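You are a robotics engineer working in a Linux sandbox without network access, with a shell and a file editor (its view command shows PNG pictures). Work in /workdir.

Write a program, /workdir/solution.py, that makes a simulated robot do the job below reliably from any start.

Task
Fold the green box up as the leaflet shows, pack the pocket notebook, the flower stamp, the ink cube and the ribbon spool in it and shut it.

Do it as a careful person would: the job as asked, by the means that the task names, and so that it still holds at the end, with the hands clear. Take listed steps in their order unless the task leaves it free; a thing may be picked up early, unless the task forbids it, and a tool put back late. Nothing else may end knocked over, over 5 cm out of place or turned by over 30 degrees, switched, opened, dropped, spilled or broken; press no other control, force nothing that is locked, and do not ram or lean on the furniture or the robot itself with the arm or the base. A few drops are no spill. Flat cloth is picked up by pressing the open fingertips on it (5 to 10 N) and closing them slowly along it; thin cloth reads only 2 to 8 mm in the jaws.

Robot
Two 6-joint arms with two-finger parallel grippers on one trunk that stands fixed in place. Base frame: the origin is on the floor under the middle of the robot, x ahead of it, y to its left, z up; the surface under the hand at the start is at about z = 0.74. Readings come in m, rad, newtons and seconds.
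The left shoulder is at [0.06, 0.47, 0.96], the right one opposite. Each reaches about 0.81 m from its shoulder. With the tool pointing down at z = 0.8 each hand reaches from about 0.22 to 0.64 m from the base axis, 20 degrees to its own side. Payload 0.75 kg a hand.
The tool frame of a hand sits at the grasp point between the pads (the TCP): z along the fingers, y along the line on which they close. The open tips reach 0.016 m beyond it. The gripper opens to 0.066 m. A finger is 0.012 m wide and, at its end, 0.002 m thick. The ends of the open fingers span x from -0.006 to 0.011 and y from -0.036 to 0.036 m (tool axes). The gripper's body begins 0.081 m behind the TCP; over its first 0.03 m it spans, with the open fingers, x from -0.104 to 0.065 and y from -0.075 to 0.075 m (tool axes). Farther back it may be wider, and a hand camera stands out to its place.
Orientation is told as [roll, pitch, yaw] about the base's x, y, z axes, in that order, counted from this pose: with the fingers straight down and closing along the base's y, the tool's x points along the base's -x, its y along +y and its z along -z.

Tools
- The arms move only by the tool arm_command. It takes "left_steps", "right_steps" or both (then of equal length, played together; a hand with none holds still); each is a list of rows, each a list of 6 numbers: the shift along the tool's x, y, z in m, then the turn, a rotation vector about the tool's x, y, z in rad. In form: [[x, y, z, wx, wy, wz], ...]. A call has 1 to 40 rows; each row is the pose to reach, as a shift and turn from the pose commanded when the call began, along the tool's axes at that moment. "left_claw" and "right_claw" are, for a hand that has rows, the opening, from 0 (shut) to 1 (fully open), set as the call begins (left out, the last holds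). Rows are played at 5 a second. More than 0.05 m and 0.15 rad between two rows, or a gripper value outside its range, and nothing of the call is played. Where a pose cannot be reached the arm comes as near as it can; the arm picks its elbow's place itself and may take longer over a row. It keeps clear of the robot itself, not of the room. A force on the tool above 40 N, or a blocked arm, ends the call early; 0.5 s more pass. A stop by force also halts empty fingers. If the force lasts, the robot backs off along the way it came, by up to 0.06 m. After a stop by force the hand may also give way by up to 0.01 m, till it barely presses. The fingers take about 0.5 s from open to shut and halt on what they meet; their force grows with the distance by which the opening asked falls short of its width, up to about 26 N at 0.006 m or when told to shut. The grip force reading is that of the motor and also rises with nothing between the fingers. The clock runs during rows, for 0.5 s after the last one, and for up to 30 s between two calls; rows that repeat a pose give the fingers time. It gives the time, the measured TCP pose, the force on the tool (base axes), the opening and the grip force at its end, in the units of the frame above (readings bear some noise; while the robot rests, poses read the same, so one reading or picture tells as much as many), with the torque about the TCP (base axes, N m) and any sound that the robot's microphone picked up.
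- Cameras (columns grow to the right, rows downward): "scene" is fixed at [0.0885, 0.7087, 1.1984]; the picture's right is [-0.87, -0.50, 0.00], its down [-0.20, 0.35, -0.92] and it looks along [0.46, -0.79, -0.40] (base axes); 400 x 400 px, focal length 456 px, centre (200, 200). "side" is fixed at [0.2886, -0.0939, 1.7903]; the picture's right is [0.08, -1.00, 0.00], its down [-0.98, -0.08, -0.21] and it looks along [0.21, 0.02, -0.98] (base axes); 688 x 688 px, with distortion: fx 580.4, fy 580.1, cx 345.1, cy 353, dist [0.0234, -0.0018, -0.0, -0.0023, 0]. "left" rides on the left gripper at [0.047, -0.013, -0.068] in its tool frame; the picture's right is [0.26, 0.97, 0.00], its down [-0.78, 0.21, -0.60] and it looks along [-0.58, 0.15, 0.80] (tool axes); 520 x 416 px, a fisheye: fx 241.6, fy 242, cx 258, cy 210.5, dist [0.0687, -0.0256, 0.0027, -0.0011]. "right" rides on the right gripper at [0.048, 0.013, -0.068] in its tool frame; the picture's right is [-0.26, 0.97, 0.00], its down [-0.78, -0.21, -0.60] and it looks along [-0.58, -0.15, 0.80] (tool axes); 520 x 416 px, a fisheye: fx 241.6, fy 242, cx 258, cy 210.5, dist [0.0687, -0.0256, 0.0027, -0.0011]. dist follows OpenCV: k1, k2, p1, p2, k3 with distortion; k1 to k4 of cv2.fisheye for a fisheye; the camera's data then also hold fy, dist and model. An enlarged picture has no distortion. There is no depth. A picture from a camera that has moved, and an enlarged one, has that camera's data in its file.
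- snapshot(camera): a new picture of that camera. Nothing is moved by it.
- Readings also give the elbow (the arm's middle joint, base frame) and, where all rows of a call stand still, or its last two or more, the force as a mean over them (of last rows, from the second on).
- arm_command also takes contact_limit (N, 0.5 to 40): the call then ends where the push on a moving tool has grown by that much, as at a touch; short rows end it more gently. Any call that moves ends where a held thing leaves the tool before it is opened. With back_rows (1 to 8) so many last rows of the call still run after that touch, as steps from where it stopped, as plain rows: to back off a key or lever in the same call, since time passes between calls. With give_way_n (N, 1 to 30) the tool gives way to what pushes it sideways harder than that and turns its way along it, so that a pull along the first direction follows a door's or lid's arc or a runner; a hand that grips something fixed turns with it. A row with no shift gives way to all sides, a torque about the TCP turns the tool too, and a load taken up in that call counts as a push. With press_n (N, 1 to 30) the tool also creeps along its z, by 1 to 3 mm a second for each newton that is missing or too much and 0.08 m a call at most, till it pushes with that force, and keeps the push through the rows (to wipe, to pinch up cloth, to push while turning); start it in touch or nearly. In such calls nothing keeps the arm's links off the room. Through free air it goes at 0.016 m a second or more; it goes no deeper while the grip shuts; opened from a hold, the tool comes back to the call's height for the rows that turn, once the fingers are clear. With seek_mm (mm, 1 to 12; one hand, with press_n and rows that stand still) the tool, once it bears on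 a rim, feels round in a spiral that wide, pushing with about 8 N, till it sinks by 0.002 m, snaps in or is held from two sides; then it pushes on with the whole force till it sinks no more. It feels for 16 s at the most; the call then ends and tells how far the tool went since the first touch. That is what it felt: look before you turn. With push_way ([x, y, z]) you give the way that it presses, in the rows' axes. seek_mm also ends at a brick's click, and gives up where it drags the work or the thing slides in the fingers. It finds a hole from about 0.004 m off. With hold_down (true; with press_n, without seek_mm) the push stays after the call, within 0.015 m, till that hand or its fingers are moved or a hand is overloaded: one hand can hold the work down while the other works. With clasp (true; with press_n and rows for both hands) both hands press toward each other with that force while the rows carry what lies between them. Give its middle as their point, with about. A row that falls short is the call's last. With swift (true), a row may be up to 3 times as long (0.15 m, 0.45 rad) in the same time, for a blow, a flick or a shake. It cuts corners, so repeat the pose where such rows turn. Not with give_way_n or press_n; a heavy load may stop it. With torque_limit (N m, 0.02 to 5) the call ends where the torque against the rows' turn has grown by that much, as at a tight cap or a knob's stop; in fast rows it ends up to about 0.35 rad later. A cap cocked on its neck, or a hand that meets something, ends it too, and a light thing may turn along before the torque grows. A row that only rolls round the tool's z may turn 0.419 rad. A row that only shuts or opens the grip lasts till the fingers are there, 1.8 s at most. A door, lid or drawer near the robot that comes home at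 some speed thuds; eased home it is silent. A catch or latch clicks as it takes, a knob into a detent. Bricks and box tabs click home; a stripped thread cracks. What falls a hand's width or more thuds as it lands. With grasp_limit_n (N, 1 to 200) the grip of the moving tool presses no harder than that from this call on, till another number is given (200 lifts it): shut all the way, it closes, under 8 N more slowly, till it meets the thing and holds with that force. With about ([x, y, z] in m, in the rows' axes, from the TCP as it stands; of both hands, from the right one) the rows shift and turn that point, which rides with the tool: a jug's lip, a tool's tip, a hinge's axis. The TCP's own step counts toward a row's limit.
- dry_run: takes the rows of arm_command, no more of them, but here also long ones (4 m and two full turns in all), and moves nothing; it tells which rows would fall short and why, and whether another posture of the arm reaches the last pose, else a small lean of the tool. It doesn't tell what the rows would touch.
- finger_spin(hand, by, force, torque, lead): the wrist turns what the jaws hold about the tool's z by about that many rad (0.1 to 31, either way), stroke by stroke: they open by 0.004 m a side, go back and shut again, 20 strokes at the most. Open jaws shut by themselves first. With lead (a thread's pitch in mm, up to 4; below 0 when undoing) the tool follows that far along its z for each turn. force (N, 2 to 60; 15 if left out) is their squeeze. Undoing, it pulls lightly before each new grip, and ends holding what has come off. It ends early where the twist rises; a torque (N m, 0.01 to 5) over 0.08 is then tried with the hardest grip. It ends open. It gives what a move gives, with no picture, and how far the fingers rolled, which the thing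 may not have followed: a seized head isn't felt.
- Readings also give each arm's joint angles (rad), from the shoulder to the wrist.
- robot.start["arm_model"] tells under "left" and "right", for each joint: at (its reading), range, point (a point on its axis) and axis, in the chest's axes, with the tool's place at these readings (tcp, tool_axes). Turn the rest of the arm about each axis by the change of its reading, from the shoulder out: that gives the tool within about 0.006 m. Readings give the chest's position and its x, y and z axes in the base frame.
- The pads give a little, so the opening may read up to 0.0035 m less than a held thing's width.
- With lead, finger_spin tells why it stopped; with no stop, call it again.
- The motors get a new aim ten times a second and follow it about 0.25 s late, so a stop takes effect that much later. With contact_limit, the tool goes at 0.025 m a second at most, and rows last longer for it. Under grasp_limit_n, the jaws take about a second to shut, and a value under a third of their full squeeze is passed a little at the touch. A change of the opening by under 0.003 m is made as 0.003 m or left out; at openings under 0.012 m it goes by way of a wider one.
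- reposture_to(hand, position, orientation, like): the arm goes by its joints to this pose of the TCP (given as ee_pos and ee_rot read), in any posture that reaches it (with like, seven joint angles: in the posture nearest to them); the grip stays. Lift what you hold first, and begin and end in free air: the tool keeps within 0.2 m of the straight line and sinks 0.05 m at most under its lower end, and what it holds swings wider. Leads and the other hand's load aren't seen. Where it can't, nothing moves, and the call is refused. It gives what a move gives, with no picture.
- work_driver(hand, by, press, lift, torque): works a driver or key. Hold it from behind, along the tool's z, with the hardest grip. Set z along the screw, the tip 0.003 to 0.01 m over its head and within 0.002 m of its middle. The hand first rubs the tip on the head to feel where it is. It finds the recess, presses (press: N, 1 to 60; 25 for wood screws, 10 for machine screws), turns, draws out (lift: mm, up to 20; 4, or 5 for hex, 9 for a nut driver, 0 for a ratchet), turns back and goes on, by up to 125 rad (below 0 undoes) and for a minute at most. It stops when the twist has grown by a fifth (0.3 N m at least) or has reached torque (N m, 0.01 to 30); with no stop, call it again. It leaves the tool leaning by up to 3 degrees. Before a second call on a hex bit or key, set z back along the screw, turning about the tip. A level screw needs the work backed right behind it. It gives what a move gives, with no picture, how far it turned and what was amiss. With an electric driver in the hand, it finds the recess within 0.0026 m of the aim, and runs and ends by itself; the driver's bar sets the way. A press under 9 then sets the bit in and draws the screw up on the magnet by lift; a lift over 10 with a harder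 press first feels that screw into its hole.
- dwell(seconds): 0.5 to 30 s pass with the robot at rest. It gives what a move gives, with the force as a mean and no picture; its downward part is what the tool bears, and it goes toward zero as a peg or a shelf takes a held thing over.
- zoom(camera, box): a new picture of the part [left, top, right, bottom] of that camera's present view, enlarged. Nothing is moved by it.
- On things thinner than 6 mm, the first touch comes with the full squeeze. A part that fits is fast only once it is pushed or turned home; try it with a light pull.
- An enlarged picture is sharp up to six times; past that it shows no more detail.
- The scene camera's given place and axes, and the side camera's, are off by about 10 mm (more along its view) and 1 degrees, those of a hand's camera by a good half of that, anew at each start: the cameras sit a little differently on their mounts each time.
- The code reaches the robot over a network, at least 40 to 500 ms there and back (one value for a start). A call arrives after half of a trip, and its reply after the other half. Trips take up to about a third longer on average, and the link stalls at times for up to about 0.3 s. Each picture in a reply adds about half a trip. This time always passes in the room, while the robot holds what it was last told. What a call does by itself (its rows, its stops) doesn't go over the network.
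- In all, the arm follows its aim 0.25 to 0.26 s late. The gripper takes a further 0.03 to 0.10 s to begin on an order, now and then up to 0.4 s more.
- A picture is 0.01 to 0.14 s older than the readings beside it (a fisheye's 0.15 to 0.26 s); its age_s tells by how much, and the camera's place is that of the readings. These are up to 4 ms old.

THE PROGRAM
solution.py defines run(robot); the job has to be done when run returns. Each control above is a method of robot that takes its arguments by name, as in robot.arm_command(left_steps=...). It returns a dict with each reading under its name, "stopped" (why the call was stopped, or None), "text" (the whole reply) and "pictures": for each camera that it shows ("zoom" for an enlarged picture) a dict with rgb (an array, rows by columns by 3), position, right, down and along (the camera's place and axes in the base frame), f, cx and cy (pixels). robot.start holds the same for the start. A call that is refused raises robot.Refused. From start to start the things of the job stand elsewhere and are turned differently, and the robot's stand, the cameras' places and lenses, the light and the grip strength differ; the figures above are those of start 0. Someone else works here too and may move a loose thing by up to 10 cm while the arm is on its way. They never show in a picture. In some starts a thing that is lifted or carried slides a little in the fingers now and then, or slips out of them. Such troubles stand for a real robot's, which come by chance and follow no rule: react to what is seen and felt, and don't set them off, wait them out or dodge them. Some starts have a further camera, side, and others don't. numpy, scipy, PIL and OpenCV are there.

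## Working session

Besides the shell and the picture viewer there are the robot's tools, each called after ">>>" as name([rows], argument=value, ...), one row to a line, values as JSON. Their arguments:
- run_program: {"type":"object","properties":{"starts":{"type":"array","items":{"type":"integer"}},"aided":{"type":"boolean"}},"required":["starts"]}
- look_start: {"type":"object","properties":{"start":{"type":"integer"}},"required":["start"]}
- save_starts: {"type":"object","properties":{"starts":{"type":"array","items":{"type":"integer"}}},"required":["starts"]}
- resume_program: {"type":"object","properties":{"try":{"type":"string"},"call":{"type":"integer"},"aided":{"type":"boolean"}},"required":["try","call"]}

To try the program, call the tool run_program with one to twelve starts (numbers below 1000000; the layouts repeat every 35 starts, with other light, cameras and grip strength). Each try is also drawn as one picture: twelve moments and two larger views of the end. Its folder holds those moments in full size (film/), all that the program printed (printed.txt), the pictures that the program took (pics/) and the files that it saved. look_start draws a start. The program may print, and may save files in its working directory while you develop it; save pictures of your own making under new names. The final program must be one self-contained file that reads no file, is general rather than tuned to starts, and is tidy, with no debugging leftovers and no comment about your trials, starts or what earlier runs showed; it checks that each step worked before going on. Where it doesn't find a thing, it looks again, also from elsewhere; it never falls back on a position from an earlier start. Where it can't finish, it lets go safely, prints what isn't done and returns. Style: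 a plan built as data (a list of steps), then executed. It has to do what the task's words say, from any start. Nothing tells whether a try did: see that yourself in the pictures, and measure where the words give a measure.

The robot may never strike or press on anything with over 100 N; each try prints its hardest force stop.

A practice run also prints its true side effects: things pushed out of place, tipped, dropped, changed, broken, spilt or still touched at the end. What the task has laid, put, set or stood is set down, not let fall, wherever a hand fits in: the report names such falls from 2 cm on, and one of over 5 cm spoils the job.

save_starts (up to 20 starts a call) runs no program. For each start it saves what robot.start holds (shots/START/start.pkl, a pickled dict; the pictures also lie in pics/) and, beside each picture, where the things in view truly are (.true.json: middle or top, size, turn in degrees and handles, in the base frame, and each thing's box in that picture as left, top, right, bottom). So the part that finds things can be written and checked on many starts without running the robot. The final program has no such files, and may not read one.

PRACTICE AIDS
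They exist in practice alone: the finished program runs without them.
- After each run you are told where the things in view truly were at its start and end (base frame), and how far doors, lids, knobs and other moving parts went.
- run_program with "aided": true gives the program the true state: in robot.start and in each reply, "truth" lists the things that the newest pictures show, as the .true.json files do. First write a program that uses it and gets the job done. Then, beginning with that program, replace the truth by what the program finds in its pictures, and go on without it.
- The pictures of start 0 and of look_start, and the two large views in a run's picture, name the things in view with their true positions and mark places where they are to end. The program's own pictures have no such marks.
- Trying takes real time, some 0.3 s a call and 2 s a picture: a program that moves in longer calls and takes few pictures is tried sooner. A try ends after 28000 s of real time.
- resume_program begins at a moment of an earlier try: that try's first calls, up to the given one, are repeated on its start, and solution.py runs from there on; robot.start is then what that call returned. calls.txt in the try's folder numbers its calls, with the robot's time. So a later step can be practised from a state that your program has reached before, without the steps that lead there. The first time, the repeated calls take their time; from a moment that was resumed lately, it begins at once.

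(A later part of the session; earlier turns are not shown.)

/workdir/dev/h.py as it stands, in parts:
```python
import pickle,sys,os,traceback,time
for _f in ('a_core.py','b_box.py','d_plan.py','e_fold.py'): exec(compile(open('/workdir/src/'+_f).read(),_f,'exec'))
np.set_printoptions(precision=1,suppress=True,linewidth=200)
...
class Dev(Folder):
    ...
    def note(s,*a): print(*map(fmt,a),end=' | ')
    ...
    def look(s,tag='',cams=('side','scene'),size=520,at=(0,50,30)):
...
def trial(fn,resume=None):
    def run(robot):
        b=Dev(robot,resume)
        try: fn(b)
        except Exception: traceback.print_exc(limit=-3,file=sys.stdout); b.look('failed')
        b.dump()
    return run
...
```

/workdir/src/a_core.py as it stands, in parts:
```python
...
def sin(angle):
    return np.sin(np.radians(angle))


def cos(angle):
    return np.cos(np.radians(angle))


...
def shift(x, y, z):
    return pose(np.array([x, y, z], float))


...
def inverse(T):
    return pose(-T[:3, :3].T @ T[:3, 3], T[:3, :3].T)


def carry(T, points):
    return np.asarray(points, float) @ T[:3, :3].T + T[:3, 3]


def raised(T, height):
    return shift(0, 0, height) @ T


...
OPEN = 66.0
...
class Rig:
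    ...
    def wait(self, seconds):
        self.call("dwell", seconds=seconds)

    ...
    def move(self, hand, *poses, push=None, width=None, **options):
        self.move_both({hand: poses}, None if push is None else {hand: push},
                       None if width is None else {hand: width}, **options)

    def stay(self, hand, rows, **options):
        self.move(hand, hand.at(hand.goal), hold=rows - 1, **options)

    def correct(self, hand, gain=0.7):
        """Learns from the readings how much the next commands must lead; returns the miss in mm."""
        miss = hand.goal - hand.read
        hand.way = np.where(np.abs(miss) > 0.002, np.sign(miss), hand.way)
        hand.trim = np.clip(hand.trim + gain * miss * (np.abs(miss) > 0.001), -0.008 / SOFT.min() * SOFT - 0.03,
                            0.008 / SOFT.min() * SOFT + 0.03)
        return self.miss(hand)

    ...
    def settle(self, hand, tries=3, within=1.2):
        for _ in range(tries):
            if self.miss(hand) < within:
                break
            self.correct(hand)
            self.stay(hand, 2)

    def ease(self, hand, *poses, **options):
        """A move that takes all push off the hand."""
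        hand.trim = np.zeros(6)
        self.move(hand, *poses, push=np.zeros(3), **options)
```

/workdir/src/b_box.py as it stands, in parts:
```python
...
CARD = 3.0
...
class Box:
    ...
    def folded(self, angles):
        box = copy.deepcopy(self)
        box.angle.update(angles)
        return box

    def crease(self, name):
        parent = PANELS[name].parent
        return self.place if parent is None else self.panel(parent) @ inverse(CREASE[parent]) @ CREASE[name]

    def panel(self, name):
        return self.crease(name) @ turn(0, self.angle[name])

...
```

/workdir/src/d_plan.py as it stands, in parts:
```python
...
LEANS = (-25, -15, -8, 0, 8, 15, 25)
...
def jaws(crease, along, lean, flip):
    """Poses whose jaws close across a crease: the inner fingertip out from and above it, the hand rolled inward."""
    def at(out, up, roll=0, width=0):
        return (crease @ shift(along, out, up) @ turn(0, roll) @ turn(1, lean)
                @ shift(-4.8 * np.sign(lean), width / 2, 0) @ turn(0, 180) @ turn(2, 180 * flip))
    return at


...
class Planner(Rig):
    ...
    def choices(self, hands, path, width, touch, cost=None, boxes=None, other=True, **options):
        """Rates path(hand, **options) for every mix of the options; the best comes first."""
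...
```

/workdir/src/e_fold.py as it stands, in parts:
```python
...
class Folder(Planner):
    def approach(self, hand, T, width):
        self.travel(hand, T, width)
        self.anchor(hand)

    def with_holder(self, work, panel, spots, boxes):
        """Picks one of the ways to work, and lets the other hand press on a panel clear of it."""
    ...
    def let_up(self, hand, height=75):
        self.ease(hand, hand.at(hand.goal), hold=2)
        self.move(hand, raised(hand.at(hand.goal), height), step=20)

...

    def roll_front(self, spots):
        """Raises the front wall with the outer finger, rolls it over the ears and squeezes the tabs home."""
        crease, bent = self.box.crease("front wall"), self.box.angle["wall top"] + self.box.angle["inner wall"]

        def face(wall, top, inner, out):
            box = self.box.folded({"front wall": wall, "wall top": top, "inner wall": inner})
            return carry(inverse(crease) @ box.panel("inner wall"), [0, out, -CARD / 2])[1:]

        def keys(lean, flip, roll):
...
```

>>> resume_program(try="048_start0", call=231, aided=true)

```text
start 0: the program ran to its end; ended at 552 s after 131 calls; force stops 0; side effects: none; picture: runs/049_start0/film.png
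truly, at the start (base frame, m): green box middle [0.487, -0.109, 0.741], turned -1.0 degrees; pocket notebook middle [0.627, 0.297, 0.748], turned -35.0 degrees; green box inside top [0.487, -0.107, 0.743], turned -1.0 degrees; flower stamp middle [0.43, 0.277, 0.75], turned 10.0 degrees; ink cube middle [0.37, -0.438, 0.75], turned -88.0 degrees; ribbon spool middle [0.558, -0.429, 0.749], turned -169.0 degrees; green box left front ear middle [0.376, -0.215, 0.741], turned to -0.0 degrees (shut 90.0, open 0.0); green box left side middle [0.377, -0.108, 0.741], turned to 0.0 degrees (shut 90.0, open 0.0); green box front wall middle [0.486, -0.214, 0.741], turned to -0.0 degrees (shut 90.0, open 0.0); green box wall top middle [0.486, -0.241, 0.741], turned to -0.0 degrees (shut 90.0, open 0.0); green box inner wall middle [0.485, -0.268, 0.741], turned to 0.0 degrees (shut 90.0, open 0.0); green box left lid wing middle [0.39, 0.101, 0.741], turned to 0.0 degrees (shut 90.0, open 0.0); green box left back ear middle [0.379, -0.003, 0.741], turned to 0.0 degrees (shut 90.0, open 0.0); green box back wall middle [0.489, -0.004, 0.741], turned to -0.0 degrees (shut 90.0, open 0.0); green box right front ear middle [0.596, -0.218, 0.741], turned to -0.0 degrees (shut 90.0, open 0.0); green box lid middle [0.49, 0.096, 0.741], turned to 0.0 degrees (shut 90.0, open 0.0)
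truly, at the end (base frame, m): green box middle [0.377, -0.097, 0.741], turned -1.0 degrees; pocket notebook middle [0.627, 0.297, 0.748], turned -35.0 degrees; green box inside top [0.377, -0.095, 0.743], turned -1.0 degrees; flower stamp middle [0.43, 0.277, 0.75], turned 10.0 degrees; ink cube middle [0.37, -0.438, 0.75], turned -88.0 degrees; ribbon spool middle [0.558, -0.429, 0.749], turned -169.0 degrees; green box inner wall middle [0.375, -0.223, 0.779], turned to 85.3 degrees (shut 90.0, open 0.0); green box right back ear middle [0.438, -0.017, 0.765], turned to 84.7 degrees (shut 90.0, open 0.0); green box right front ear middle [0.433, -0.178, 0.765], turned to 86.1 degrees (shut 90.0, open 0.0); green box left back ear middle [0.318, -0.015, 0.765], turned to 84.4 degrees (shut 90.0, open 0.0); green box front wall middle [0.376, -0.201, 0.748], turned to 15.6 degrees (shut 90.0, open 0.0); green box back wall middle [0.378, 0.008, 0.742], turned to 0.1 degrees (shut 90.0, open 0.0); green box left front ear middle [0.319, -0.177, 0.765], turned to 85.1 degrees (shut 90.0, open 0.0); green box wall top middle [0.375, -0.227, 0.755], turned to 6.1 degrees (shut 90.0, open 0.0); green box right side middle [0.463, -0.098, 0.765], turned to 90.8 degrees (shut 90.0, open 0.0); green box left side middle [0.291, -0.096, 0.765], turned to 90.8 degrees (shut 90.0, open 0.0)
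truly, parts that move: green box left front ear turns from 90 (shut) to 0 (open) degrees: -0 at the start, -36.6 to 143.2 on the way, 85.1 at the end; green box left side turns from 90 (shut) to 0 (open) degrees: 0 at the start, 0 to 93.6 on the way, 90.8 at the end; green box front wall turns from 90 (shut) to 0 (open) degrees: -0 at the start, -0.7 to 87.7 on the way, 15.6 at the end; green box wall top turns from 90 (shut) to 0 (open) degrees: -0 at the start, -0.1 to 17.7 on the way, 6.1 at the end; green box inner wall turns from 90 (shut) to 0 (open) degrees: 0 at the start, -0.1 to 154.5 on the way, 85.3 at the end; green box left lid wing turns from 90 (shut) to 0 (open) degrees: 0 at the start, 0 to 0.1 on the way, 0.1 at the end; green box left back ear turns from 90 (shut) to 0 (open) degrees: 0 at the start, -36.7 to 147.3 on the way, 84.4 at the end; green box back wall turns from 90 (shut) to 0 (open) degrees: -0 at the start, -0.1 to 2.7 on the way, 0.1 at the end
start r 0.70 {'along': 0, 'lean': -8, 'flip': 1} | squeeze 7.4 6.0 21.1 | 10 6.4 8.0 18.7 | 22 4.8 9.3 18.2 | 34 -3.2 6.9 14.1 | top -11.0 0.0 8.4 | 
 [248] wall top [ 382.3 -103.2] -2.7 tilt 4 wt=3 iw=6 lfe=84 rfe=82 ls=88 rs=92 lbe=84 rbe=85
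squeeze 5.0 9.2 20.5 | 10 4.2 9.5 20.0 | 22 3.0 9.0 19.9 | 34 -3.0 8.4 19.2 | top -6.2 7.7 14.6 | 
 [261] wall top [377.7 -97.2] -0.8 tilt 1 iw=21 wt=5 lfe=84 rfe=81 ls=88 rs=92 lbe=84 rbe=85

 [267]  [377.7 -97.2] -0.8 tilt 0 
pair r 1.00 {'lean': 0, 'flip': 0, 'roll': -45} l 0.67 {'spot': (0, 65), 'lean': 30, 'spin': 315, 'bearing': -30} 39.0 | 
 [283] under [377.5 -97.2] -1.0 tilt 0 iw=21 wt=5 rbe=85 lbe=84 rfe=81 lfe=84 rs=92 ls=88
lag 3.9 | 
 [288] up [377.3 -96.9] -0.9 tilt 3 bw=3 iw=33 rbe=85 wt=10 lbe=84 fw=12 rfe=81 lfe=84 rs=90 ls=88
lag 2.3 | 
 [293] up [377.3 -96.7] -1.1 tilt 0 iw=40 rbe=85 lbe=84 wt=14 fw=45 rfe=84 rs=87 lfe=85 ls=88
lag 1.5 | 
 [298] up [377.4 -96.6] -1.0 tilt 0 iw=40 rbe=85 lbe=84 wt=14 fw=80 rfe=88 rs=87 lfe=89 ls=87
lag 4.8 | 
 [303] up [377.3 -96.7] -0.9 tilt 0 iw=51 rbe=85 lbe=84 wt=17 fw=87 lfe=89 rs=87 ls=87 rfe=89
lag 0.6 | 
 [308] up [377.3 -96.5] -0.9 tilt 0 iw=95 rbe=85 wt=18 lbe=84 fw=88 rfe=89 lfe=89 rs=87 ls=87

 [317] swapped [376.8 -97.3] -0.7 tilt 0 iw=105 fw=6 wt=10 rfe=86 rbe=85 lbe=84 lfe=85 rs=91 ls=91
lag 32.5 47.4 0.9 | 
 [322] down [376.9 -97.2] -0.8 tilt 0 iw=124 wt=12 rfe=86 rbe=85 lbe=84 lfe=85 rs=91 ls=91
lag 19.1 34.0 1.2 | 
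 [327] down [377.1 -97.1] -0.8 tilt 0 iw=151 fw=9 rfe=86 wt=13 rbe=85 lbe=84 lfe=85 rs=91 ls=91
lag 8.6 25.0 0.5 | 
 [332] down [377.1 -97.2] -0.8 tilt 0 iw=154 fw=17 rfe=86 wt=14 rbe=85 lfe=85 lbe=84 rs=91 ls=91
lag 2.6 17.2 0.0 | 
 [337] down [377.1 -97.2] -0.8 tilt 0 fw=16 iw=85 rfe=86 rbe=85 wt=6 lfe=85 lbe=84 rs=91 ls=91
lag 3.1 13.2 0.5 | 
 [342] down [377.1 -97.2] -0.8 tilt 0 fw=16 iw=85 rfe=86 wt=6 rbe=85 lfe=85 lbe=84 rs=91 ls=91
0.0 19.5 | 
 [347] squeezed [377.1 -97.2] -0.8 tilt 0 fw=16 iw=85 rfe=86 wt=6 rbe=85 lfe=85 lbe=84 rs=91 ls=91

 [352] pressed [377.1 -97.2] -0.8 tilt 0 fw=16 iw=85 wt=6 rbe=85 lfe=85 lbe=84 rs=91 ls=91 rfe=86

 [362] free [376.8 -96.9] -0.7 tilt 0 iw=85 rbe=85 lbe=84 rfe=86 fw=16 lfe=85 wt=6 rs=91 ls=91
```

```bash
cd /workdir/src && python3 - <<'E'
s=open('e_fold.py').read()
a=s.index("    def roll_front(self")
s=s[:a]+'''    def front_point(self, name, out, wall, top=0, inner=0):
        """A point on the outer face of a front panel, out from and above the front crease."""
        box = self.box.folded({"front wall": wall, "wall top": top, "inner wall": inner})
        return carry(inverse(box.crease("front wall")) @ box.panel(name), [0, out, -CARD / 2])[1:]

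    def front_way(self, keys, spots):
        touch = ["front wall", "wall top", "inner wall", "left front ear", "right front ear", "base"]

        def path(hand, **mix):
            return [T for stretch in keys(**mix) for T, _ in (stretch[0], stretch[-1])]

        way = self.with_holder(self.choices(self.hands, path, 40, touch, lambda lean, flip: 0.012 * abs(lean),
                                            other=False, lean=LEANS, flip=(0, 1)), "base", spots, [self.box])
        return way.hand, keys(**way.options)

    def outer_finger(self, lean, flip):
        grip = jaws(self.box.crease("front wall"), 0, lean, flip)
        return lambda point, roll, width: (grip(*(point - width * np.array([cos(roll), sin(roll)])), roll, width), width)

    def raise_front(self, spots):
        """Lifts the front wall with the outer finger and bends its upper part in over the ears."""
        top, inner = self.box.angle["wall top"] + 9, self.box.angle["inner wall"] + 18

        def keys(lean, flip):
            at = self.outer_finger(lean, flip)
            under = [at(np.array(point), -45, 50) for point in ((112, 70), (112, 6), (112, 3), (92, 3))]
            rise = [at(self.front_point("inner wall", 36, wall, top, inner), -45, 50) for wall in np.linspace(0, 90, 12)]
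            over = [at(self.front_point("inner wall", 34, 91, 18, bend), -45 + 0.3 * (bend - inner), 50)
                    for bend in np.linspace(inner, 96, 8)]
            return under, rise[:4], rise[4:8], rise[8:], over[:4], over[4:]

        hand, (under, *stretches) = self.front_way(keys, spots)
        under = [T for T, _ in under]
        self.approach(hand, under[0], 50)
        self.move(hand, under[1], step=15)
        self.settle(hand)
        self.move(hand, *under[2:], step=5)
        for stretch in stretches:
            self.move(hand, *[T for T, _ in stretch])
            self.note("lag", self.correct(hand, 0.7))
        self.settle(hand)
        self.look("held", CAMS)
        self.wait(10)
        self.ease(hand, *[T for stretch in stretches[:0:-1] for T, _ in stretch[::-1]], swing=6)
        self.move(hand, hand.at(hand.goal) @ shift(0, 0, -30), step=15)
        self.let_up(hand, 40)
        self.look("raised", CAMS)

    def roll_front(self, spots):
        """Backs the front wall with one finger, rolls the inner wall down with the other and squeezes it home."""
        wall = self.box.angle["front wall"]

        def keys(lean, flip):
            at = self.outer_finger(lean, flip)
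            first = self.front_point("front wall", 38, wall - 10)
            come = [at(first + back, -45, OPEN) for back in (45, 0)]
            rise = [at(self.front_point("front wall", 38, angle), -45, OPEN) for angle in np.linspace(wall, 90, 5)]
            down = []
            for way, top, height in ((160, 14, 38), (180, 18, 38), (200, 18, 34), (220, 18, 29), (240, 22, 24), (255, 50, 19)):
                back = self.front_point("front wall", height, 90)
                span = back - self.front_point("inner wall", 33, 90, top, way - 90 - top)
                down.append(at(back, np.degrees(np.arctan2(span[1], span[0])), np.hypot(*span)))
            return come, rise, down, [at(self.front_point("front wall", 15, 90), 0, 9.6)]

        self.let_up(self.left)
        hand, (come, rise, down, shut) = self.front_way(keys, spots)
        inward = -self.box.crease("front wall")[:3, 1]
        self.approach(hand, come[0][0], OPEN)
        self.move(hand, come[1][0])
        self.settle(hand)
        self.move(hand, *[T for T, _ in rise], push=6 * inward)
        self.settle(hand, 2)
        self.look("up", CAMS)
        for T, width in down:
            self.move(hand, T, width=width, step=6, hold=1, grasp_limit_n=200)
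            self.note("lag", self.correct(hand, 0.5), hand.width, hand.squeeze)
            self.look("down", CAMS)
        self.move(hand, shut[0][0], width=0, hold=4)
        self.note(hand.width, hand.squeeze)
        self.look("squeezed", CAMS)
        self.stay(hand, 5, push=3 * inward - 14 * Z)
        self.look("pressed", CAMS)
        self.wait(5)
        self.ease(hand, hand.at(hand.goal), width=30, hold=3)
        self.let_up(hand, 70)
        self.let_up(self.other(hand))
        self.look("free", CAMS)


CAMS = ("side", "scene", "left", "right")
'''
open('e_fold.py','w').write(s)
E
cd ..; cat > solution.py <<'E'
import sys
sys.path.insert(0,'/workdir/dev')
from h import *
SP=[(x,y) for x in (-30,0,30) for y in (45,65)]
def go(b):
    b.raise_front(SP); b.roll_front(SP)
run=trial(go,(49,267))
E
```

```text
(no output)
```

>>> resume_program(try="049_start0", call=267, aided=true)

```text
start 0: the program ran to its end; ended at 576 s after 84 calls; force stops 0; side effects: kit box is still touched; kit box front is still touched; kit box inner is still touched; picture: runs/050_start0/film.png
truly, at the start (base frame, m): green box middle [0.487, -0.109, 0.741], turned -1.0 degrees; pocket notebook middle [0.627, 0.297, 0.748], turned -35.0 degrees; green box inside top [0.487, -0.107, 0.743], turned -1.0 degrees; flower stamp middle [0.43, 0.277, 0.75], turned 10.0 degrees; ink cube middle [0.37, -0.438, 0.75], turned -88.0 degrees; ribbon spool middle [0.558, -0.429, 0.749], turned -169.0 degrees; green box left front ear middle [0.376, -0.215, 0.741], turned to -0.0 degrees (shut 90.0, open 0.0); green box left side middle [0.377, -0.108, 0.741], turned to 0.0 degrees (shut 90.0, open 0.0); green box front wall middle [0.486, -0.214, 0.741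], turned to -0.0 degrees (shut 90.0, open 0.0); green box wall top middle [0.486, -0.241, 0.741], turned to -0.0 degrees (shut 90.0, open 0.0); green box inner wall middle [0.485, -0.268, 0.741], turned to 0.0 degrees (shut 90.0, open 0.0); green box left lid wing middle [0.39, 0.101, 0.741], turned to 0.0 degrees (shut 90.0, open 0.0); green box left back ear middle [0.379, -0.003, 0.741], turned to 0.0 degrees (shut 90.0, open 0.0); green box back wall middle [0.489, -0.004, 0.741], turned to -0.0 degrees (shut 90.0, open 0.0); green box right front ear middle [0.596, -0.218, 0.741], turned to -0.0 degrees (shut 90.0, open 0.0); green box lid middle [0.49, 0.096, 0.741], turned to 0.0 degrees (shut 90.0, open 0.0)
truly, at the end (base frame, m): green box middle [0.378, -0.098, 0.741], turned -1.0 degrees; pocket notebook middle [0.627, 0.297, 0.748], turned -35.0 degrees; green box inside top [0.378, -0.096, 0.743], turned -1.0 degrees; flower stamp middle [0.43, 0.277, 0.75], turned 10.0 degrees; ink cube middle [0.37, -0.438, 0.75], turned -88.0 degrees; ribbon spool middle [0.558, -0.429, 0.749], turned -169.0 degrees; green box inner wall middle [0.377, -0.168, 0.773], turned to 137.5 degrees (shut 90.0, open 0.0); green box front wall middle [0.377, -0.179, 0.765], turned to 90.7 degrees (shut 90.0, open 0.0); green box wall top middle [0.377, -0.178, 0.792], turned to 20.4 degrees (shut 90.0, open 0.0); green box back wall middle [0.38, 0.007, 0.742], turned to 0.1 degrees (shut 90.0, open 0.0); green box right front ear middle [0.434, -0.177, 0.765], turned to 90.2 degrees (shut 90.0, open 0.0); green box left front ear middle [0.32, -0.175, 0.765], turned to 90.2 degrees (shut 90.0, open 0.0); green box right back ear middle [0.44, -0.018, 0.765], turned to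 84.7 degrees (shut 90.0, open 0.0); green box left back ear middle [0.32, -0.016, 0.765], turned to 84.4 degrees (shut 90.0, open 0.0); green box right side middle [0.464, -0.1, 0.765], turned to 90.9 degrees (shut 90.0, open 0.0); green box left side middle [0.292, -0.096, 0.765], turned to 90.9 degrees (shut 90.0, open 0.0)
truly, parts that move: green box left front ear turns from 90 (shut) to 0 (open) degrees: -0 at the start, -0 to 90.4 on the way, 90.2 at the end; green box left side turns from 90 (shut) to 0 (open) degrees: 0 at the start, 0 to 90.9 on the way, 90.9 at the end; green box front wall turns from 90 (shut) to 0 (open) degrees: -0 at the start, -0.7 to 90.7 on the way, 90.7 at the end; green box wall top turns from 90 (shut) to 0 (open) degrees: -0 at the start, -10.4 to 20.4 on the way, 20.4 at the end; green box inner wall turns from 90 (shut) to 0 (open) degrees: 0 at the start, 0 to 138.4 on the way, 137.5 at the end; green box left lid wing turns from 90 (shut) to 0 (open) degrees: 0 at the start, 0 to 0.1 on the way, 0.1 at the end; green box left back ear turns from 90 (shut) to 0 (open) degrees: 0 at the start, 0 to 84.5 on the way, 84.4 at the end; green box back wall turns from 90 (shut) to 0 (open) degrees: -0 at the start, -0.1 to 2.8 on the way, 0.1 at the end
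pair r 1.00 {'lean': 0, 'flip': 0} l 0.93 {'spot': (0, 65), 'lean': 10, 'spin': 0, 'bearing': 30} 31.7 | lag 5.6 | lag 2.6 | lag 3.0 | lag 4.5 | lag 0.2 | 
 [286] held [378.2 -97.3] -0.7 tilt 0 iw=101 wt=18 lbe=84 rbe=85 fw=87 rfe=89 lfe=89 rs=87 ls=87

 [295] raised [378.3 -97.3] -0.7 tilt 0 lbe=84 rbe=85 iw=50 ls=87 rs=87 wt=4 fw=38 rfe=86
pair r 0.93 {'lean': 0, 'flip': 0} l 0.76 {'spot': (0, 65), 'lean': 30, 'spin': 315, 'bearing': -30} 53.8 | 
 [318] up [378.9 -97.6] -0.6 tilt 0 iw=50 wt=4 fw=90 rbe=85 lbe=84 rfe=90 lfe=90 rs=87 ls=87
lag 7.5 50.2 23.4 | 
 [323] down [380.8 -96.2] 0.0 tilt 0 iw=74 wt=-10 fw=86 rbe=85 lbe=84 rfe=89 lfe=89 rs=87 ls=87
lag 6.3 46.8 25.0 | 
 [328] down [380.8 -96.3] 0.0 tilt 0 iw=92 wt=-8 fw=83 rbe=85 lbe=84 rfe=89 lfe=89 rs=87 ls=87
lag 5.4 41.2 23.9 | 
 [333] down [380.8 -96.2] 0.0 tilt 0 iw=117 fw=76 rbe=85 rfe=88 lbe=84 lfe=88 rs=87 ls=87
lag 3.6 39.0 24.0 | 
 [338] down [380.8 -96.1] 0.0 tilt 0 iw=124 fw=79 rbe=85 rfe=89 lbe=84 lfe=89 rs=90 ls=90
lag 8.7 38.4 22.0 | 
 [343] down [380.8 -96.1] 0.0 tilt 0 iw=127 wt=-2 fw=81 rbe=85 rfe=90 lbe=84 lfe=90 rs=90 ls=90
lag 12.6 37.2 24.4 | 
 [348] down [380.8 -95.9] 0.0 tilt 0 iw=129 fw=83 rbe=85 rfe=89 lbe=84 lfe=89 rs=90 ls=90

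  TEXT 349 ['stopped in row 4 (right hand): the held thing left the tool; the commanded pose is now the measured one']
Traceback (most recent call last):
  File "a_core.py", line 289, in move_both
  File "/workdir/dev/h.py", line 32, in play
    def play(s,*a,**k): super().play(*a,**k); s.keep()
                        ~~~~~~~~~~~~^^^^^^^^
  File "a_core.py", line 274, in play
h.Trouble: the arm stopped: stopped in row 4 (right hand): the held thing left the tool; the commanded pose is now the measured one

 [351] failed [378.4 -97.8] -1.2 tilt 0 iw=138 fw=91 wt=20 rfe=90 lfe=90 rbe=85 lbe=84 rs=91 ls=91
```

```bash
cd /workdir/src && python3 - <<'E'
s=open('e_fold.py').read()
s=s.replace("""        self.ease(hand, *[T for stretch in stretches[:0:-1] for T, _ in stretch[::-1]], swing=6)
        self.move(hand, hand.at(hand.goal) @ shift(0, 0, -30), step=15)
        self.let_up(hand, 40)
""","""        self.ease(hand, *[T for T, _ in stretches[-1][::-1]], raised(stretches[-2][0][0], 15))
        self.move(hand, hand.at(hand.goal) @ shift(0, 0, -45), step=15)
""")
s=s.replace("""            first = self.front_point("front wall", 38, wall - 10)
            come = [at(first + back, -45, OPEN) for back in (45, 0)]
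            rise = [at(self.front_point("front wall", 38, angle), -45, OPEN) for angle in np.linspace(wall, 90, 5)]
""","""            first = self.front_point("front wall", 38, wall - 10)
            come = [at(first + back, -45, OPEN) for back in (45, 0)]
            rise = [at(self.front_point("front wall", 38 + 3 * share, wall + share * (90 - wall)), -45 - 17 * share, OPEN)
                    for share in np.linspace(0, 1, 6)]
""")
s=s.replace("((160, 14, 38), (180, 18, 38), (200, 18, 34),","((142, 8, 41), (160, 14, 40), (180, 18, 38), (200, 18, 34),")
s=s.replace("        self.let_up(self.left)\n","        self.let_up(self.left)\n")
open('e_fold.py','w').write(s)
E
cd ..; cat > solution.py <<'E'
import sys
sys.path.insert(0,'/workdir/dev')
from h import *
SP=[(x,y) for x in (-30,0,30) for y in (45,65)]
def go(b):
    b.raise_front(SP); b.roll_front(SP)
run=trial(go,(49,267))
E
```

```text
(no output)
```

>>> resume_program(try="049_start0", call=267, aided=true)

```text
start 0: the program ran to its end; ended at 566 s after 68 calls; force stops 1, the hardest at 40 N; side effects: kit box is still touched; kit box front is still touched; kit box inner is still touched; picture: runs/051_start0/film.png
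truly, at the start (base frame, m): green box middle [0.487, -0.109, 0.741], turned -1.0 degrees; pocket notebook middle [0.627, 0.297, 0.748], turned -35.0 degrees; green box inside top [0.487, -0.107, 0.743], turned -1.0 degrees; flower stamp middle [0.43, 0.277, 0.75], turned 10.0 degrees; ink cube middle [0.37, -0.438, 0.75], turned -88.0 degrees; ribbon spool middle [0.558, -0.429, 0.749], turned -169.0 degrees; green box left front ear middle [0.376, -0.215, 0.741], turned to -0.0 degrees (shut 90.0, open 0.0); green box left side middle [0.377, -0.108, 0.741], turned to 0.0 degrees (shut 90.0, open 0.0); green box front wall middle [0.486, -0.214, 0.741], turned to -0.0 degrees (shut 90.0, open 0.0); green box wall top middle [0.486, -0.241, 0.741], turned to -0.0 degrees (shut 90.0, open 0.0); green box inner wall middle [0.485, -0.268, 0.741], turned to 0.0 degrees (shut 90.0, open 0.0); green box left lid wing middle [0.39, 0.101, 0.741], turned to 0.0 degrees (shut 90.0, open 0.0); green box left back ear middle [0.379, -0.003, 0.741], turned to 0.0 degrees (shut 90.0, open 0.0); green box back wall middle [0.489, -0.004, 0.741], turned to -0.0 degrees (shut 90.0, open 0.0); green box right front ear middle [0.596, -0.218, 0.741], turned to -0.0 degrees (shut 90.0, open 0.0); green box lid middle [0.49, 0.096, 0.741], turned to 0.0 degrees (shut 90.0, open 0.0)
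truly, at the end (base frame, m): green box middle [0.379, -0.096, 0.741], turned 0.0 degrees; pocket notebook middle [0.627, 0.297, 0.748], turned -35.0 degrees; green box inside top [0.379, -0.094, 0.743], turned 0.0 degrees; flower stamp middle [0.43, 0.277, 0.75], turned 10.0 degrees; ink cube middle [0.37, -0.438, 0.75], turned -88.0 degrees; ribbon spool middle [0.558, -0.429, 0.749], turned -169.0 degrees; green box wall top middle [0.379, -0.176, 0.792], turned to 10.5 degrees (shut 90.0, open 0.0); green box inner wall middle [0.379, -0.153, 0.796], turned to 77.9 degrees (shut 90.0, open 0.0); green box back wall middle [0.38, 0.009, 0.742], turned to 0.1 degrees (shut 90.0, open 0.0); green box front wall middle [0.379, -0.177, 0.765], turned to 90.5 degrees (shut 90.0, open 0.0); green box right back ear middle [0.441, -0.015, 0.767], turned to 84.7 degrees (shut 90.0, open 0.0); green box right front ear middle [0.438, -0.174, 0.767], turned to 90.0 degrees (shut 90.0, open 0.0); green box left back ear middle [0.318, -0.015, 0.766], turned to 84.4 degrees (shut 90.0, open 0.0); green box left front ear middle [0.32, -0.174, 0.767], turned to 90.0 degrees (shut 90.0, open 0.0); green box right side middle [0.467, -0.096, 0.765], turned to 86.4 degrees (shut 90.0, open 0.0); green box left side middle [0.291, -0.096, 0.765], turned to 86.7 degrees (shut 90.0, open 0.0)
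truly, parts that move: green box left front ear turns from 90 (shut) to 0 (open) degrees: -0 at the start, -0 to 92.3 on the way, 90 at the end; green box left side turns from 90 (shut) to 0 (open) degrees: 0 at the start, 0 to 88.2 on the way, 86.7 at the end; green box front wall turns from 90 (shut) to 0 (open) degrees: -0 at the start, -0.1 to 90.6 on the way, 90.5 at the end; green box wall top turns from 90 (shut) to 0 (open) degrees: -0 at the start, -0 to 19.2 on the way, 10.5 at the end; green box inner wall turns from 90 (shut) to 0 (open) degrees: 0 at the start, 0 to 101.6 on the way, 77.9 at the end; green box left lid wing turns from 90 (shut) to 0 (open) degrees: 0 at the start, 0 to 0.1 on the way, 0.1 at the end; green box left back ear turns from 90 (shut) to 0 (open) degrees: 0 at the start, 0 to 84.4 on the way, 84.4 at the end; green box back wall turns from 90 (shut) to 0 (open) degrees: -0 at the start, -0 to 2.3 on the way, 0.1 at the end
pair r 1.00 {'lean': 0, 'flip': 0} l 0.93 {'spot': (0, 65), 'lean': 10, 'spin': 0, 'bearing': 30} 31.7 | lag 5.7 | lag 2.3 | lag 3.9 | lag 3.4 | lag 2.6 | 
 [288] held [377.8 -97.3] -0.9 tilt 0 iw=101 wt=19 rbe=85 lbe=84 fw=87 rfe=89 lfe=89 rs=87 ls=87

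 [295] raised [377.7 -97.3] -0.9 tilt 0 rbe=85 lbe=84 iw=60 rs=87 ls=87 wt=7 fw=49 rfe=86 lfe=85
pair r 0.58 {'lean': 8, 'flip': 0} l 0.75 {'spot': (0, 65), 'lean': 30, 'spin': 315, 'bearing': -30} 57.6 | 
 [317] up [377.6 -96.6] -1.0 tilt 0 wt=7 iw=60 fw=90 rbe=85 lbe=84 rfe=90 lfe=90 rs=87 ls=87
lag 6.6 43.6 0.0 | 
 [322] down [377.9 -96.6] -0.8 tilt 0 wt=7 iw=60 fw=90 rbe=85 lbe=84 rfe=90 lfe=90 rs=87 ls=87
lag 8.0 43.6 0.0 | 
 [327] down [377.9 -96.5] -0.8 tilt 0 iw=60 wt=7 fw=90 rbe=85 lbe=84 rfe=90 lfe=90 rs=87 ls=87
lag 9.7 39.6 0.2 | 
 [332] down [378.6 -96. ] -0.5 tilt 0 iw=67 wt=8 fw=91 rbe=85 lbe=84 rfe=92 lfe=92 rs=87 ls=87

  TEXT 333 ['stopped in row 4 (right hand): the force on the tool passed its limit at 40 N (the readings are from after the stop); the commanded pose is now the measured one']
Traceback (most recent call last):
  File "a_core.py", line 289, in move_both
  File "/workdir/dev/h.py", line 32, in play
    def play(s,*a,**k): super().play(*a,**k); s.keep()
                        ~~~~~~~~~~~~^^^^^^^^
  File "a_core.py", line 274, in play
h.Trouble: the arm stopped: stopped in row 4 (right hand): the force on the tool passed its limit at 40 N (the readings are from after the stop); the commanded pose is now the measured one

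 [335] failed [379.4 -95.8] -0.2 tilt 0 wt=10 iw=78 fw=90 rbe=85 rfe=90 lbe=84 lfe=90 rs=86 ls=87
```

```bash
cd /workdir; ls; wc -l src/*.py dev/*.py; cat solution.py
```

```text
dev
pics
runs
shots
solution.py
src
start0
  320 src/a_core.py
   75 src/b_box.py
  139 src/d_plan.py
  284 src/e_fold.py
   15 dev/cal1.py
   38 dev/cal2.py
   27 dev/cal3.py
   17 dev/cal4.py
  163 dev/exp.py
   77 dev/exp2.py
   60 dev/fing.py
   19 dev/geo.py
   70 dev/h.py
    6 dev/head.py
   19 dev/idn.py
  183 dev/lib.py
   16 dev/mont.py
   24 dev/rect.py
   14 dev/tab.py
    9 dev/tab2.py
   75 dev/vis.py
 1650 total
import sys
sys.path.insert(0,'/workdir/dev')
from h import *
SP=[(x,y) for x in (-30,0,30) for y in (45,65)]
def go(b):
    b.raise_front(SP); b.roll_front(SP)
run=trial(go,(49,267))
```

```bash
cd /workdir; cat src/a_core.py
```

```text
"""Folds the mailer box as its leaflet shows, packs the four things and shuts the lid.

Lengths are in mm and angles in degrees, except joint angles (rad) and what goes to the robot.
"""
import copy
import itertools
from collections import namedtuple

import cv2
import numpy as np
from scipy.ndimage import map_coordinates
from scipy.optimize import least_squares
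from scipy.spatial.transform import Rotation


class Trouble(Exception):
    """A step did not do what it should."""


# ---------------------------------------------------------------- geometry

X, Y, Z = np.eye(3)


def sin(angle):
    return np.sin(np.radians(angle))


def cos(angle):
    return np.cos(np.radians(angle))


def unit(v):
    return v / (np.linalg.norm(v, axis=-1, keepdims=True) + 1e-12)


def pose(place, axes=np.eye(3)):
    T = np.zeros(np.shape(place)[:-1] + (4, 4))
    T[..., :3, :3], T[..., :3, 3], T[..., 3, 3] = axes, place, 1
    return T


def shift(x, y, z):
    return pose(np.array([x, y, z], float))


def about(axis, rad):
    """Rotation matrices about the x, y or z axis (0, 1, 2)."""
    i, j = (axis + 1) % 3, (axis + 2) % 3
    R = np.zeros(np.shape(rad) + (3, 3))
    R[..., axis, axis] = 1
    R[..., i, i] = R[..., j, j] = np.cos(rad)
    R[..., j, i] = np.sin(rad)
    R[..., i, j] = -R[..., j, i]
    return R


def turn(axis, angle):
    return pose(np.zeros(3), about(axis, np.radians(angle)))


def nudge(x):
    """The pose of a shift and a rotation vector."""
    return pose(x[:3], Rotation.from_rotvec(x[3:]).as_matrix())


def apart(A, B):
    """The shift and rotation vector that lead from A to B, in A's axes."""
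    D = inverse(A) @ B
    return np.r_[D[:3, 3], Rotation.from_matrix(D[:3, :3]).as_rotvec()]


def inverse(T):
    return pose(-T[:3, :3].T @ T[:3, 3], T[:3, :3].T)


def carry(T, points):
    return np.asarray(points, float) @ T[:3, :3].T + T[:3, 3]


def raised(T, height):
    return shift(0, 0, height) @ T


def heading(T):
    return np.degrees(np.arctan2(T[1, 0], T[0, 0]))


def wrap(angle, period=360):
    return (angle + period / 2) % period - period / 2


def parts(A, B, step, swing):
    d = apart(A, B)
    return max(1, int(np.ceil(max(np.linalg.norm(d[:3]) / step, np.degrees(np.linalg.norm(d[3:])) / swing))))


def line(A, B, count):
    d = apart(A, B)
    return [A @ nudge(d * (i + 1) / count) for i in range(count)]


# ---------------------------------------------------------------- arms

DOWN = np.diag([-1.0, 1, -1, 1])
TIP = np.array([3.5, 0, 16])
OPEN = 66.0
UPPER, BEND, FOREARM, WRIST = np.hypot(60, 300), np.arctan2(60, 300), 300.0, 199.7
LOW = np.array([-3.054, -1.815, 0.035, -3.054, -1.8326, -3.054])
HIGH = np.array([3.054, 1.2217, 3.1067, 3.054, 2.199, 3.054])
LINK_MASS = np.array([0.79, 0.32, 0.41, 0.12, 0.6])
SOFT = np.array([8, 4, 4, 23, 9, 20]) * 1e-3
SAG = np.array([0, 2.7, 1.3, 23, 9, 20]) * 1e-3
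STICK = np.array([1.2, 1.0, 7, 2.7, 3.3, 2.2]) * 1e-3
STICK_LOADED = np.array([0, 1.7, 0, 0, 0, 0]) * 1e-3
FINGER_BALLS = np.array([(0, 2, -5, 5), (-1, 6, -21, 10), (-3, 10, -38, 16), (-3, 14, -58, 22), (-3, 15, -82, 24)])
BODY_BALLS = np.array([(9, y, -110, 27) for y in (-58, -30, 0, 30, 58)]
                      + [(-3, 0, -134, 36), (-3, 0, -176, 32), (-3, 0, -216, 42), (-88, 0, -108, 33),
                         (-58, 0, -126, 26), (57, 13, -92, 18), (39, 13, -104, 14)])
FINGERS = 2 * len(FINGER_BALLS)


def tool_reading(reply, name):
    axes = Rotation.from_euler("xyz", reply[name + "_ee_rot"]).as_matrix()
    return pose(1000 * np.array(reply[name + "_ee_pos"]), axes) @ DOWN


class Hand:
    """One arm. Its poses are those of the point between the fingertips' ends."""

    def __init__(self, name, reply):
        self.name = name
        self.sign = 1 if name == "right" else -1
        self.shoulder = np.array([60.0, -470 * self.sign, 960])
        self.offsets, self.base, self.tip = np.zeros(6), np.eye(4), pose(TIP)
        self.take(reply)
        self.reset(self.read, self.reading)

    def take(self, reply):
        self.reading = tool_reading(reply, self.name)
        self.read = self.solve_as_read(self.reading)
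        self.width = 1000 * reply[self.name + "_width"]
        self.squeeze = reply[self.name + "_gripper_force"]
        self.force = np.array(reply[self.name + "_force"])

    def reset(self, goal, sent):
        self.goal, self.sent = goal, sent
        self.way, self.trim, self.push = np.zeros(6), np.zeros(6), np.zeros(3)

    def links(self, q):
        swing = about(2, self.sign * q[..., 0])
        fore = swing @ about(1, q[..., 1] + q[..., 2])
        roll = fore @ about(2, self.sign * q[..., 3])
        tool = roll @ about(1, q[..., 4]) @ about(2, self.sign * q[..., 5])
        elbow = self.shoulder + UPPER * (swing @ about(1, q[..., 1] + BEND))[..., 2]
        return swing, fore, roll, tool, elbow, elbow + FOREARM * fore[..., 2]

    def as_read(self, q):
        *_, tool, _, wrist = self.links(q)
        return pose(wrist + WRIST * tool[..., 2], tool)

    def solve_as_read(self, T):
        d = T[..., :3, 3] - WRIST * T[..., :3, 2] - self.shoulder
        c = np.clip(((d * d).sum(-1) - UPPER ** 2 - FOREARM ** 2) / (2 * UPPER * FOREARM), -1, 1)
        elbow, swing = np.arccos(c), np.arctan2(d[..., 1], d[..., 0])
        up = (np.arctan2(np.hypot(d[..., 0], d[..., 1]), d[..., 2])
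              - np.arctan2(FOREARM * np.sin(elbow), UPPER + FOREARM * c))
        M = np.swapaxes(about(2, swing) @ about(1, up + elbow), -1, -2) @ T[..., :3, :3]
        return np.stack([self.sign * swing, up - BEND, elbow + BEND,
                         self.sign * np.arctan2(M[..., 1, 2], M[..., 0, 2]), np.arccos(np.clip(M[..., 2, 2], -1, 1)),
                         self.sign * np.arctan2(M[..., 2, 1], -M[..., 2, 0])], -1)

    def at(self, q=None):
        return self.base @ self.as_read((self.read if q is None else q) + self.offsets) @ self.tip

    def solve(self, T):
        return self.solve_as_read(inverse(self.base) @ T @ inverse(self.tip)) - self.offsets

    @staticmethod
    def margin(q):
        """How far the postures along a path keep from limits, a stretched elbow and a straight wrist."""
        room = np.minimum(np.minimum(q - LOW, HIGH - q).min(-1), np.minimum(q[..., 4] - 0.2, 0.7 * (q[..., 2] - 0.5)))
        jumps = np.abs(np.diff(q, axis=-2)).max(axis=(-1, -2), initial=0) > 2.5
        return np.where(jumps, -1, room.min(-1))

    def mechanics(self, q):
        """The joint torques of the arm's weight (N m) and the fingertip's motion per joint (m/rad)."""
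        swing, fore, roll, tool, elbow, wrist = self.links(q)
        axes = np.array([self.sign * Z, swing[:, 1], swing[:, 1], self.sign * fore[:, 2], roll[:, 1],
                         self.sign * tool[:, 2]])
        pivots = np.array([self.shoulder, self.shoulder, elbow, wrist, wrist, wrist])
        masses = np.array([0.32 * self.shoulder + 0.68 * elbow, 0.65 * elbow + 0.35 * wrist,
                           0.15 * elbow + 0.85 * wrist, wrist + tool @ [0, 0, 46], wrist + tool @ [-25, 0, 100]])
        levers = (np.cross(masses - pivots[:, None], -Z) * axes[:, None]).sum(-1) / 1000
        weight = (9.81 * LINK_MASS * levers * (np.arange(1, 6) >= np.arange(6)[:, None])).sum(1)
        return weight, np.cross(axes, wrist + (WRIST + TIP[2]) * tool[:, 2] - pivots) / 1000

    def aim(self, q, push):
        """The command that brings the soft joints to q, against weight and friction, pushing with push."""
        weight, motion = self.mechanics(q)
        self.way, self.goal = np.clip(self.way + (q - self.goal) / 0.003, -1, 1), q
        friction = (STICK + STICK_LOADED * np.abs(weight - motion @ push)) * self.way
        return self.as_read(q - SAG * weight + friction + self.trim + SOFT * (motion @ push))

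    def balls(self, q, width):
        """Spheres that enclose the fingers, the gripper and the forearm: centres and radii."""
        own = np.concatenate([FINGER_BALLS * [1, side, 1, 1] + [0, side * width / 2, 0, 0] for side in (-1, 1)]
                             + [BODY_BALLS * [1, self.sign, 1, 1]])
        T = self.at(q)
        *_, elbow, wrist = self.links(q + self.offsets)
        share = np.linspace(0.17, 1, 6)[:, None]
        centres = [own[:, :3] @ np.swapaxes(T[..., :3, :3], -1, -2) + T[..., None, :3, 3],
                   wrist[..., None, :] * (1 - share) + elbow[..., None, :] * share]
        return np.concatenate(centres, -2), np.r_[own[:, 3], [45] * 6]


class Rig:
    """Moves the two arms."""

    def __init__(self, robot):
        self.robot = robot
        self.hands = self.left, self.right = [Hand(name, robot.start) for name in ("left", "right")]

    def other(self, hand):
        return self.left if hand is self.right else self.right

    def call(self, control, **arguments):
        try:
            reply = getattr(self.robot, control)(**arguments)
        except self.robot.Refused as refusal:
            raise Trouble(f"{control} was refused: {refusal}")
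        if "left_ee_pos" in reply:
            for hand in self.hands:
                hand.take(reply)
        return reply

    def wait(self, seconds):
        self.call("dwell", seconds=seconds)

    def anchor(self, hand, q=None):
        """Gives the arm an absolute command, from which later rows are counted."""
        q = hand.goal if q is None else q
        T = hand.as_read(q - SAG * hand.mechanics(q)[0])
        self.call("reposture_to", hand=hand.name, position=(T[:3, 3] / 1000).tolist(),
                  orientation=Rotation.from_matrix((T @ DOWN)[:3, :3]).as_euler("xyz").tolist())
        hand.reset(q, T)

    def play(self, postures, pushes=None, widths=None, **options):
        """Plays equally long lists of postures; a new push sets in over the first three."""
        rows = {hand: [] for hand in postures}
        first = {hand: hand.push for hand in postures}
        for hand, push in (pushes or {}).items():
            hand.push = np.array(push, float)
        count = len(next(iter(postures.values())))
        for i in range(count):
            share = min(1, (i + 1) / min(count, 3))
            ends = {hand: (rows[hand][-1] if i else hand.sent,
                           hand.aim(postures[hand][i], first[hand] + share * (hand.push - first[hand])))
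                    for hand in postures}
            pieces = max(parts(*pair, 48, 8.4) for pair in ends.values())
            for hand, pair in ends.items():
                rows[hand] += line(*pair, pieces)
        for hand, width in (widths or {}).items():
            options[hand.name + "_claw"] = float(np.clip(width / OPEN, 0, 1))
        for i in range(0, len(next(iter(rows.values()))), 40):
            for hand, poses in rows.items():
                options[hand.name + "_steps"] = [(apart(hand.sent, T) / [1e3, 1e3, 1e3, 1, 1, 1]).tolist()
                                                 for T in poses[i:i + 40]]
                hand.sent = poses[i:i + 40][-1]
            reply = self.call("arm_command", **options)
            if reply["stopped"]:
                for hand in rows:
                    hand.reset(hand.read, hand.reading)
                raise Trouble(f"the arm stopped: {reply['stopped']}")

    def move_both(self, paths, pushes=None, widths=None, step=12, swing=4, hold=0, **options):
        """Takes each hand along straight lines through its poses, at step mm and swing degrees a row."""
        postures = {hand: [] for hand in paths}
        last = {hand: hand.at(hand.goal) for hand in paths}
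        for poses in zip(*paths.values()):
            count = max(parts(last[hand], T, step, swing) for hand, T in zip(paths, poses))
            for hand, T in zip(paths, poses):
                postures[hand] += list(hand.solve(np.array(line(last[hand], T, count))))
                last[hand] = T
        for hand in paths:
            postures[hand] += postures[hand][-1:] * hold
            if hand.margin(np.array([hand.goal] + postures[hand])[1:]) < -0.06:
                raise Trouble(f"the {hand.name} arm cannot follow its path")
        self.play(postures, pushes, widths, **options)

    def move(self, hand, *poses, push=None, width=None, **options):
        self.move_both({hand: poses}, None if push is None else {hand: push},
                       None if width is None else {hand: width}, **options)

    def stay(self, hand, rows, **options):
        self.move(hand, hand.at(hand.goal), hold=rows - 1, **options)

    def correct(self, hand, gain=0.7):
        """Learns from the readings how much the next commands must lead; returns the miss in mm."""
        miss = hand.goal - hand.read
        hand.way = np.where(np.abs(miss) > 0.002, np.sign(miss), hand.way)
        hand.trim = np.clip(hand.trim + gain * miss * (np.abs(miss) > 0.001), -0.008 / SOFT.min() * SOFT - 0.03,
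                            0.008 / SOFT.min() * SOFT + 0.03)
        return self.miss(hand)

    @staticmethod
    def miss(hand):
        return np.linalg.norm(hand.at()[:3, 3] - hand.at(hand.goal)[:3, 3])

    def settle(self, hand, tries=3, within=1.2):
        for _ in range(tries):
            if self.miss(hand) < within:
                break
            self.correct(hand)
            self.stay(hand, 2)

    def ease(self, hand, *poses, **options):
        """A move that takes all push off the hand."""
        hand.trim = np.zeros(6)
        self.move(hand, *poses, push=np.zeros(3), **options)
```

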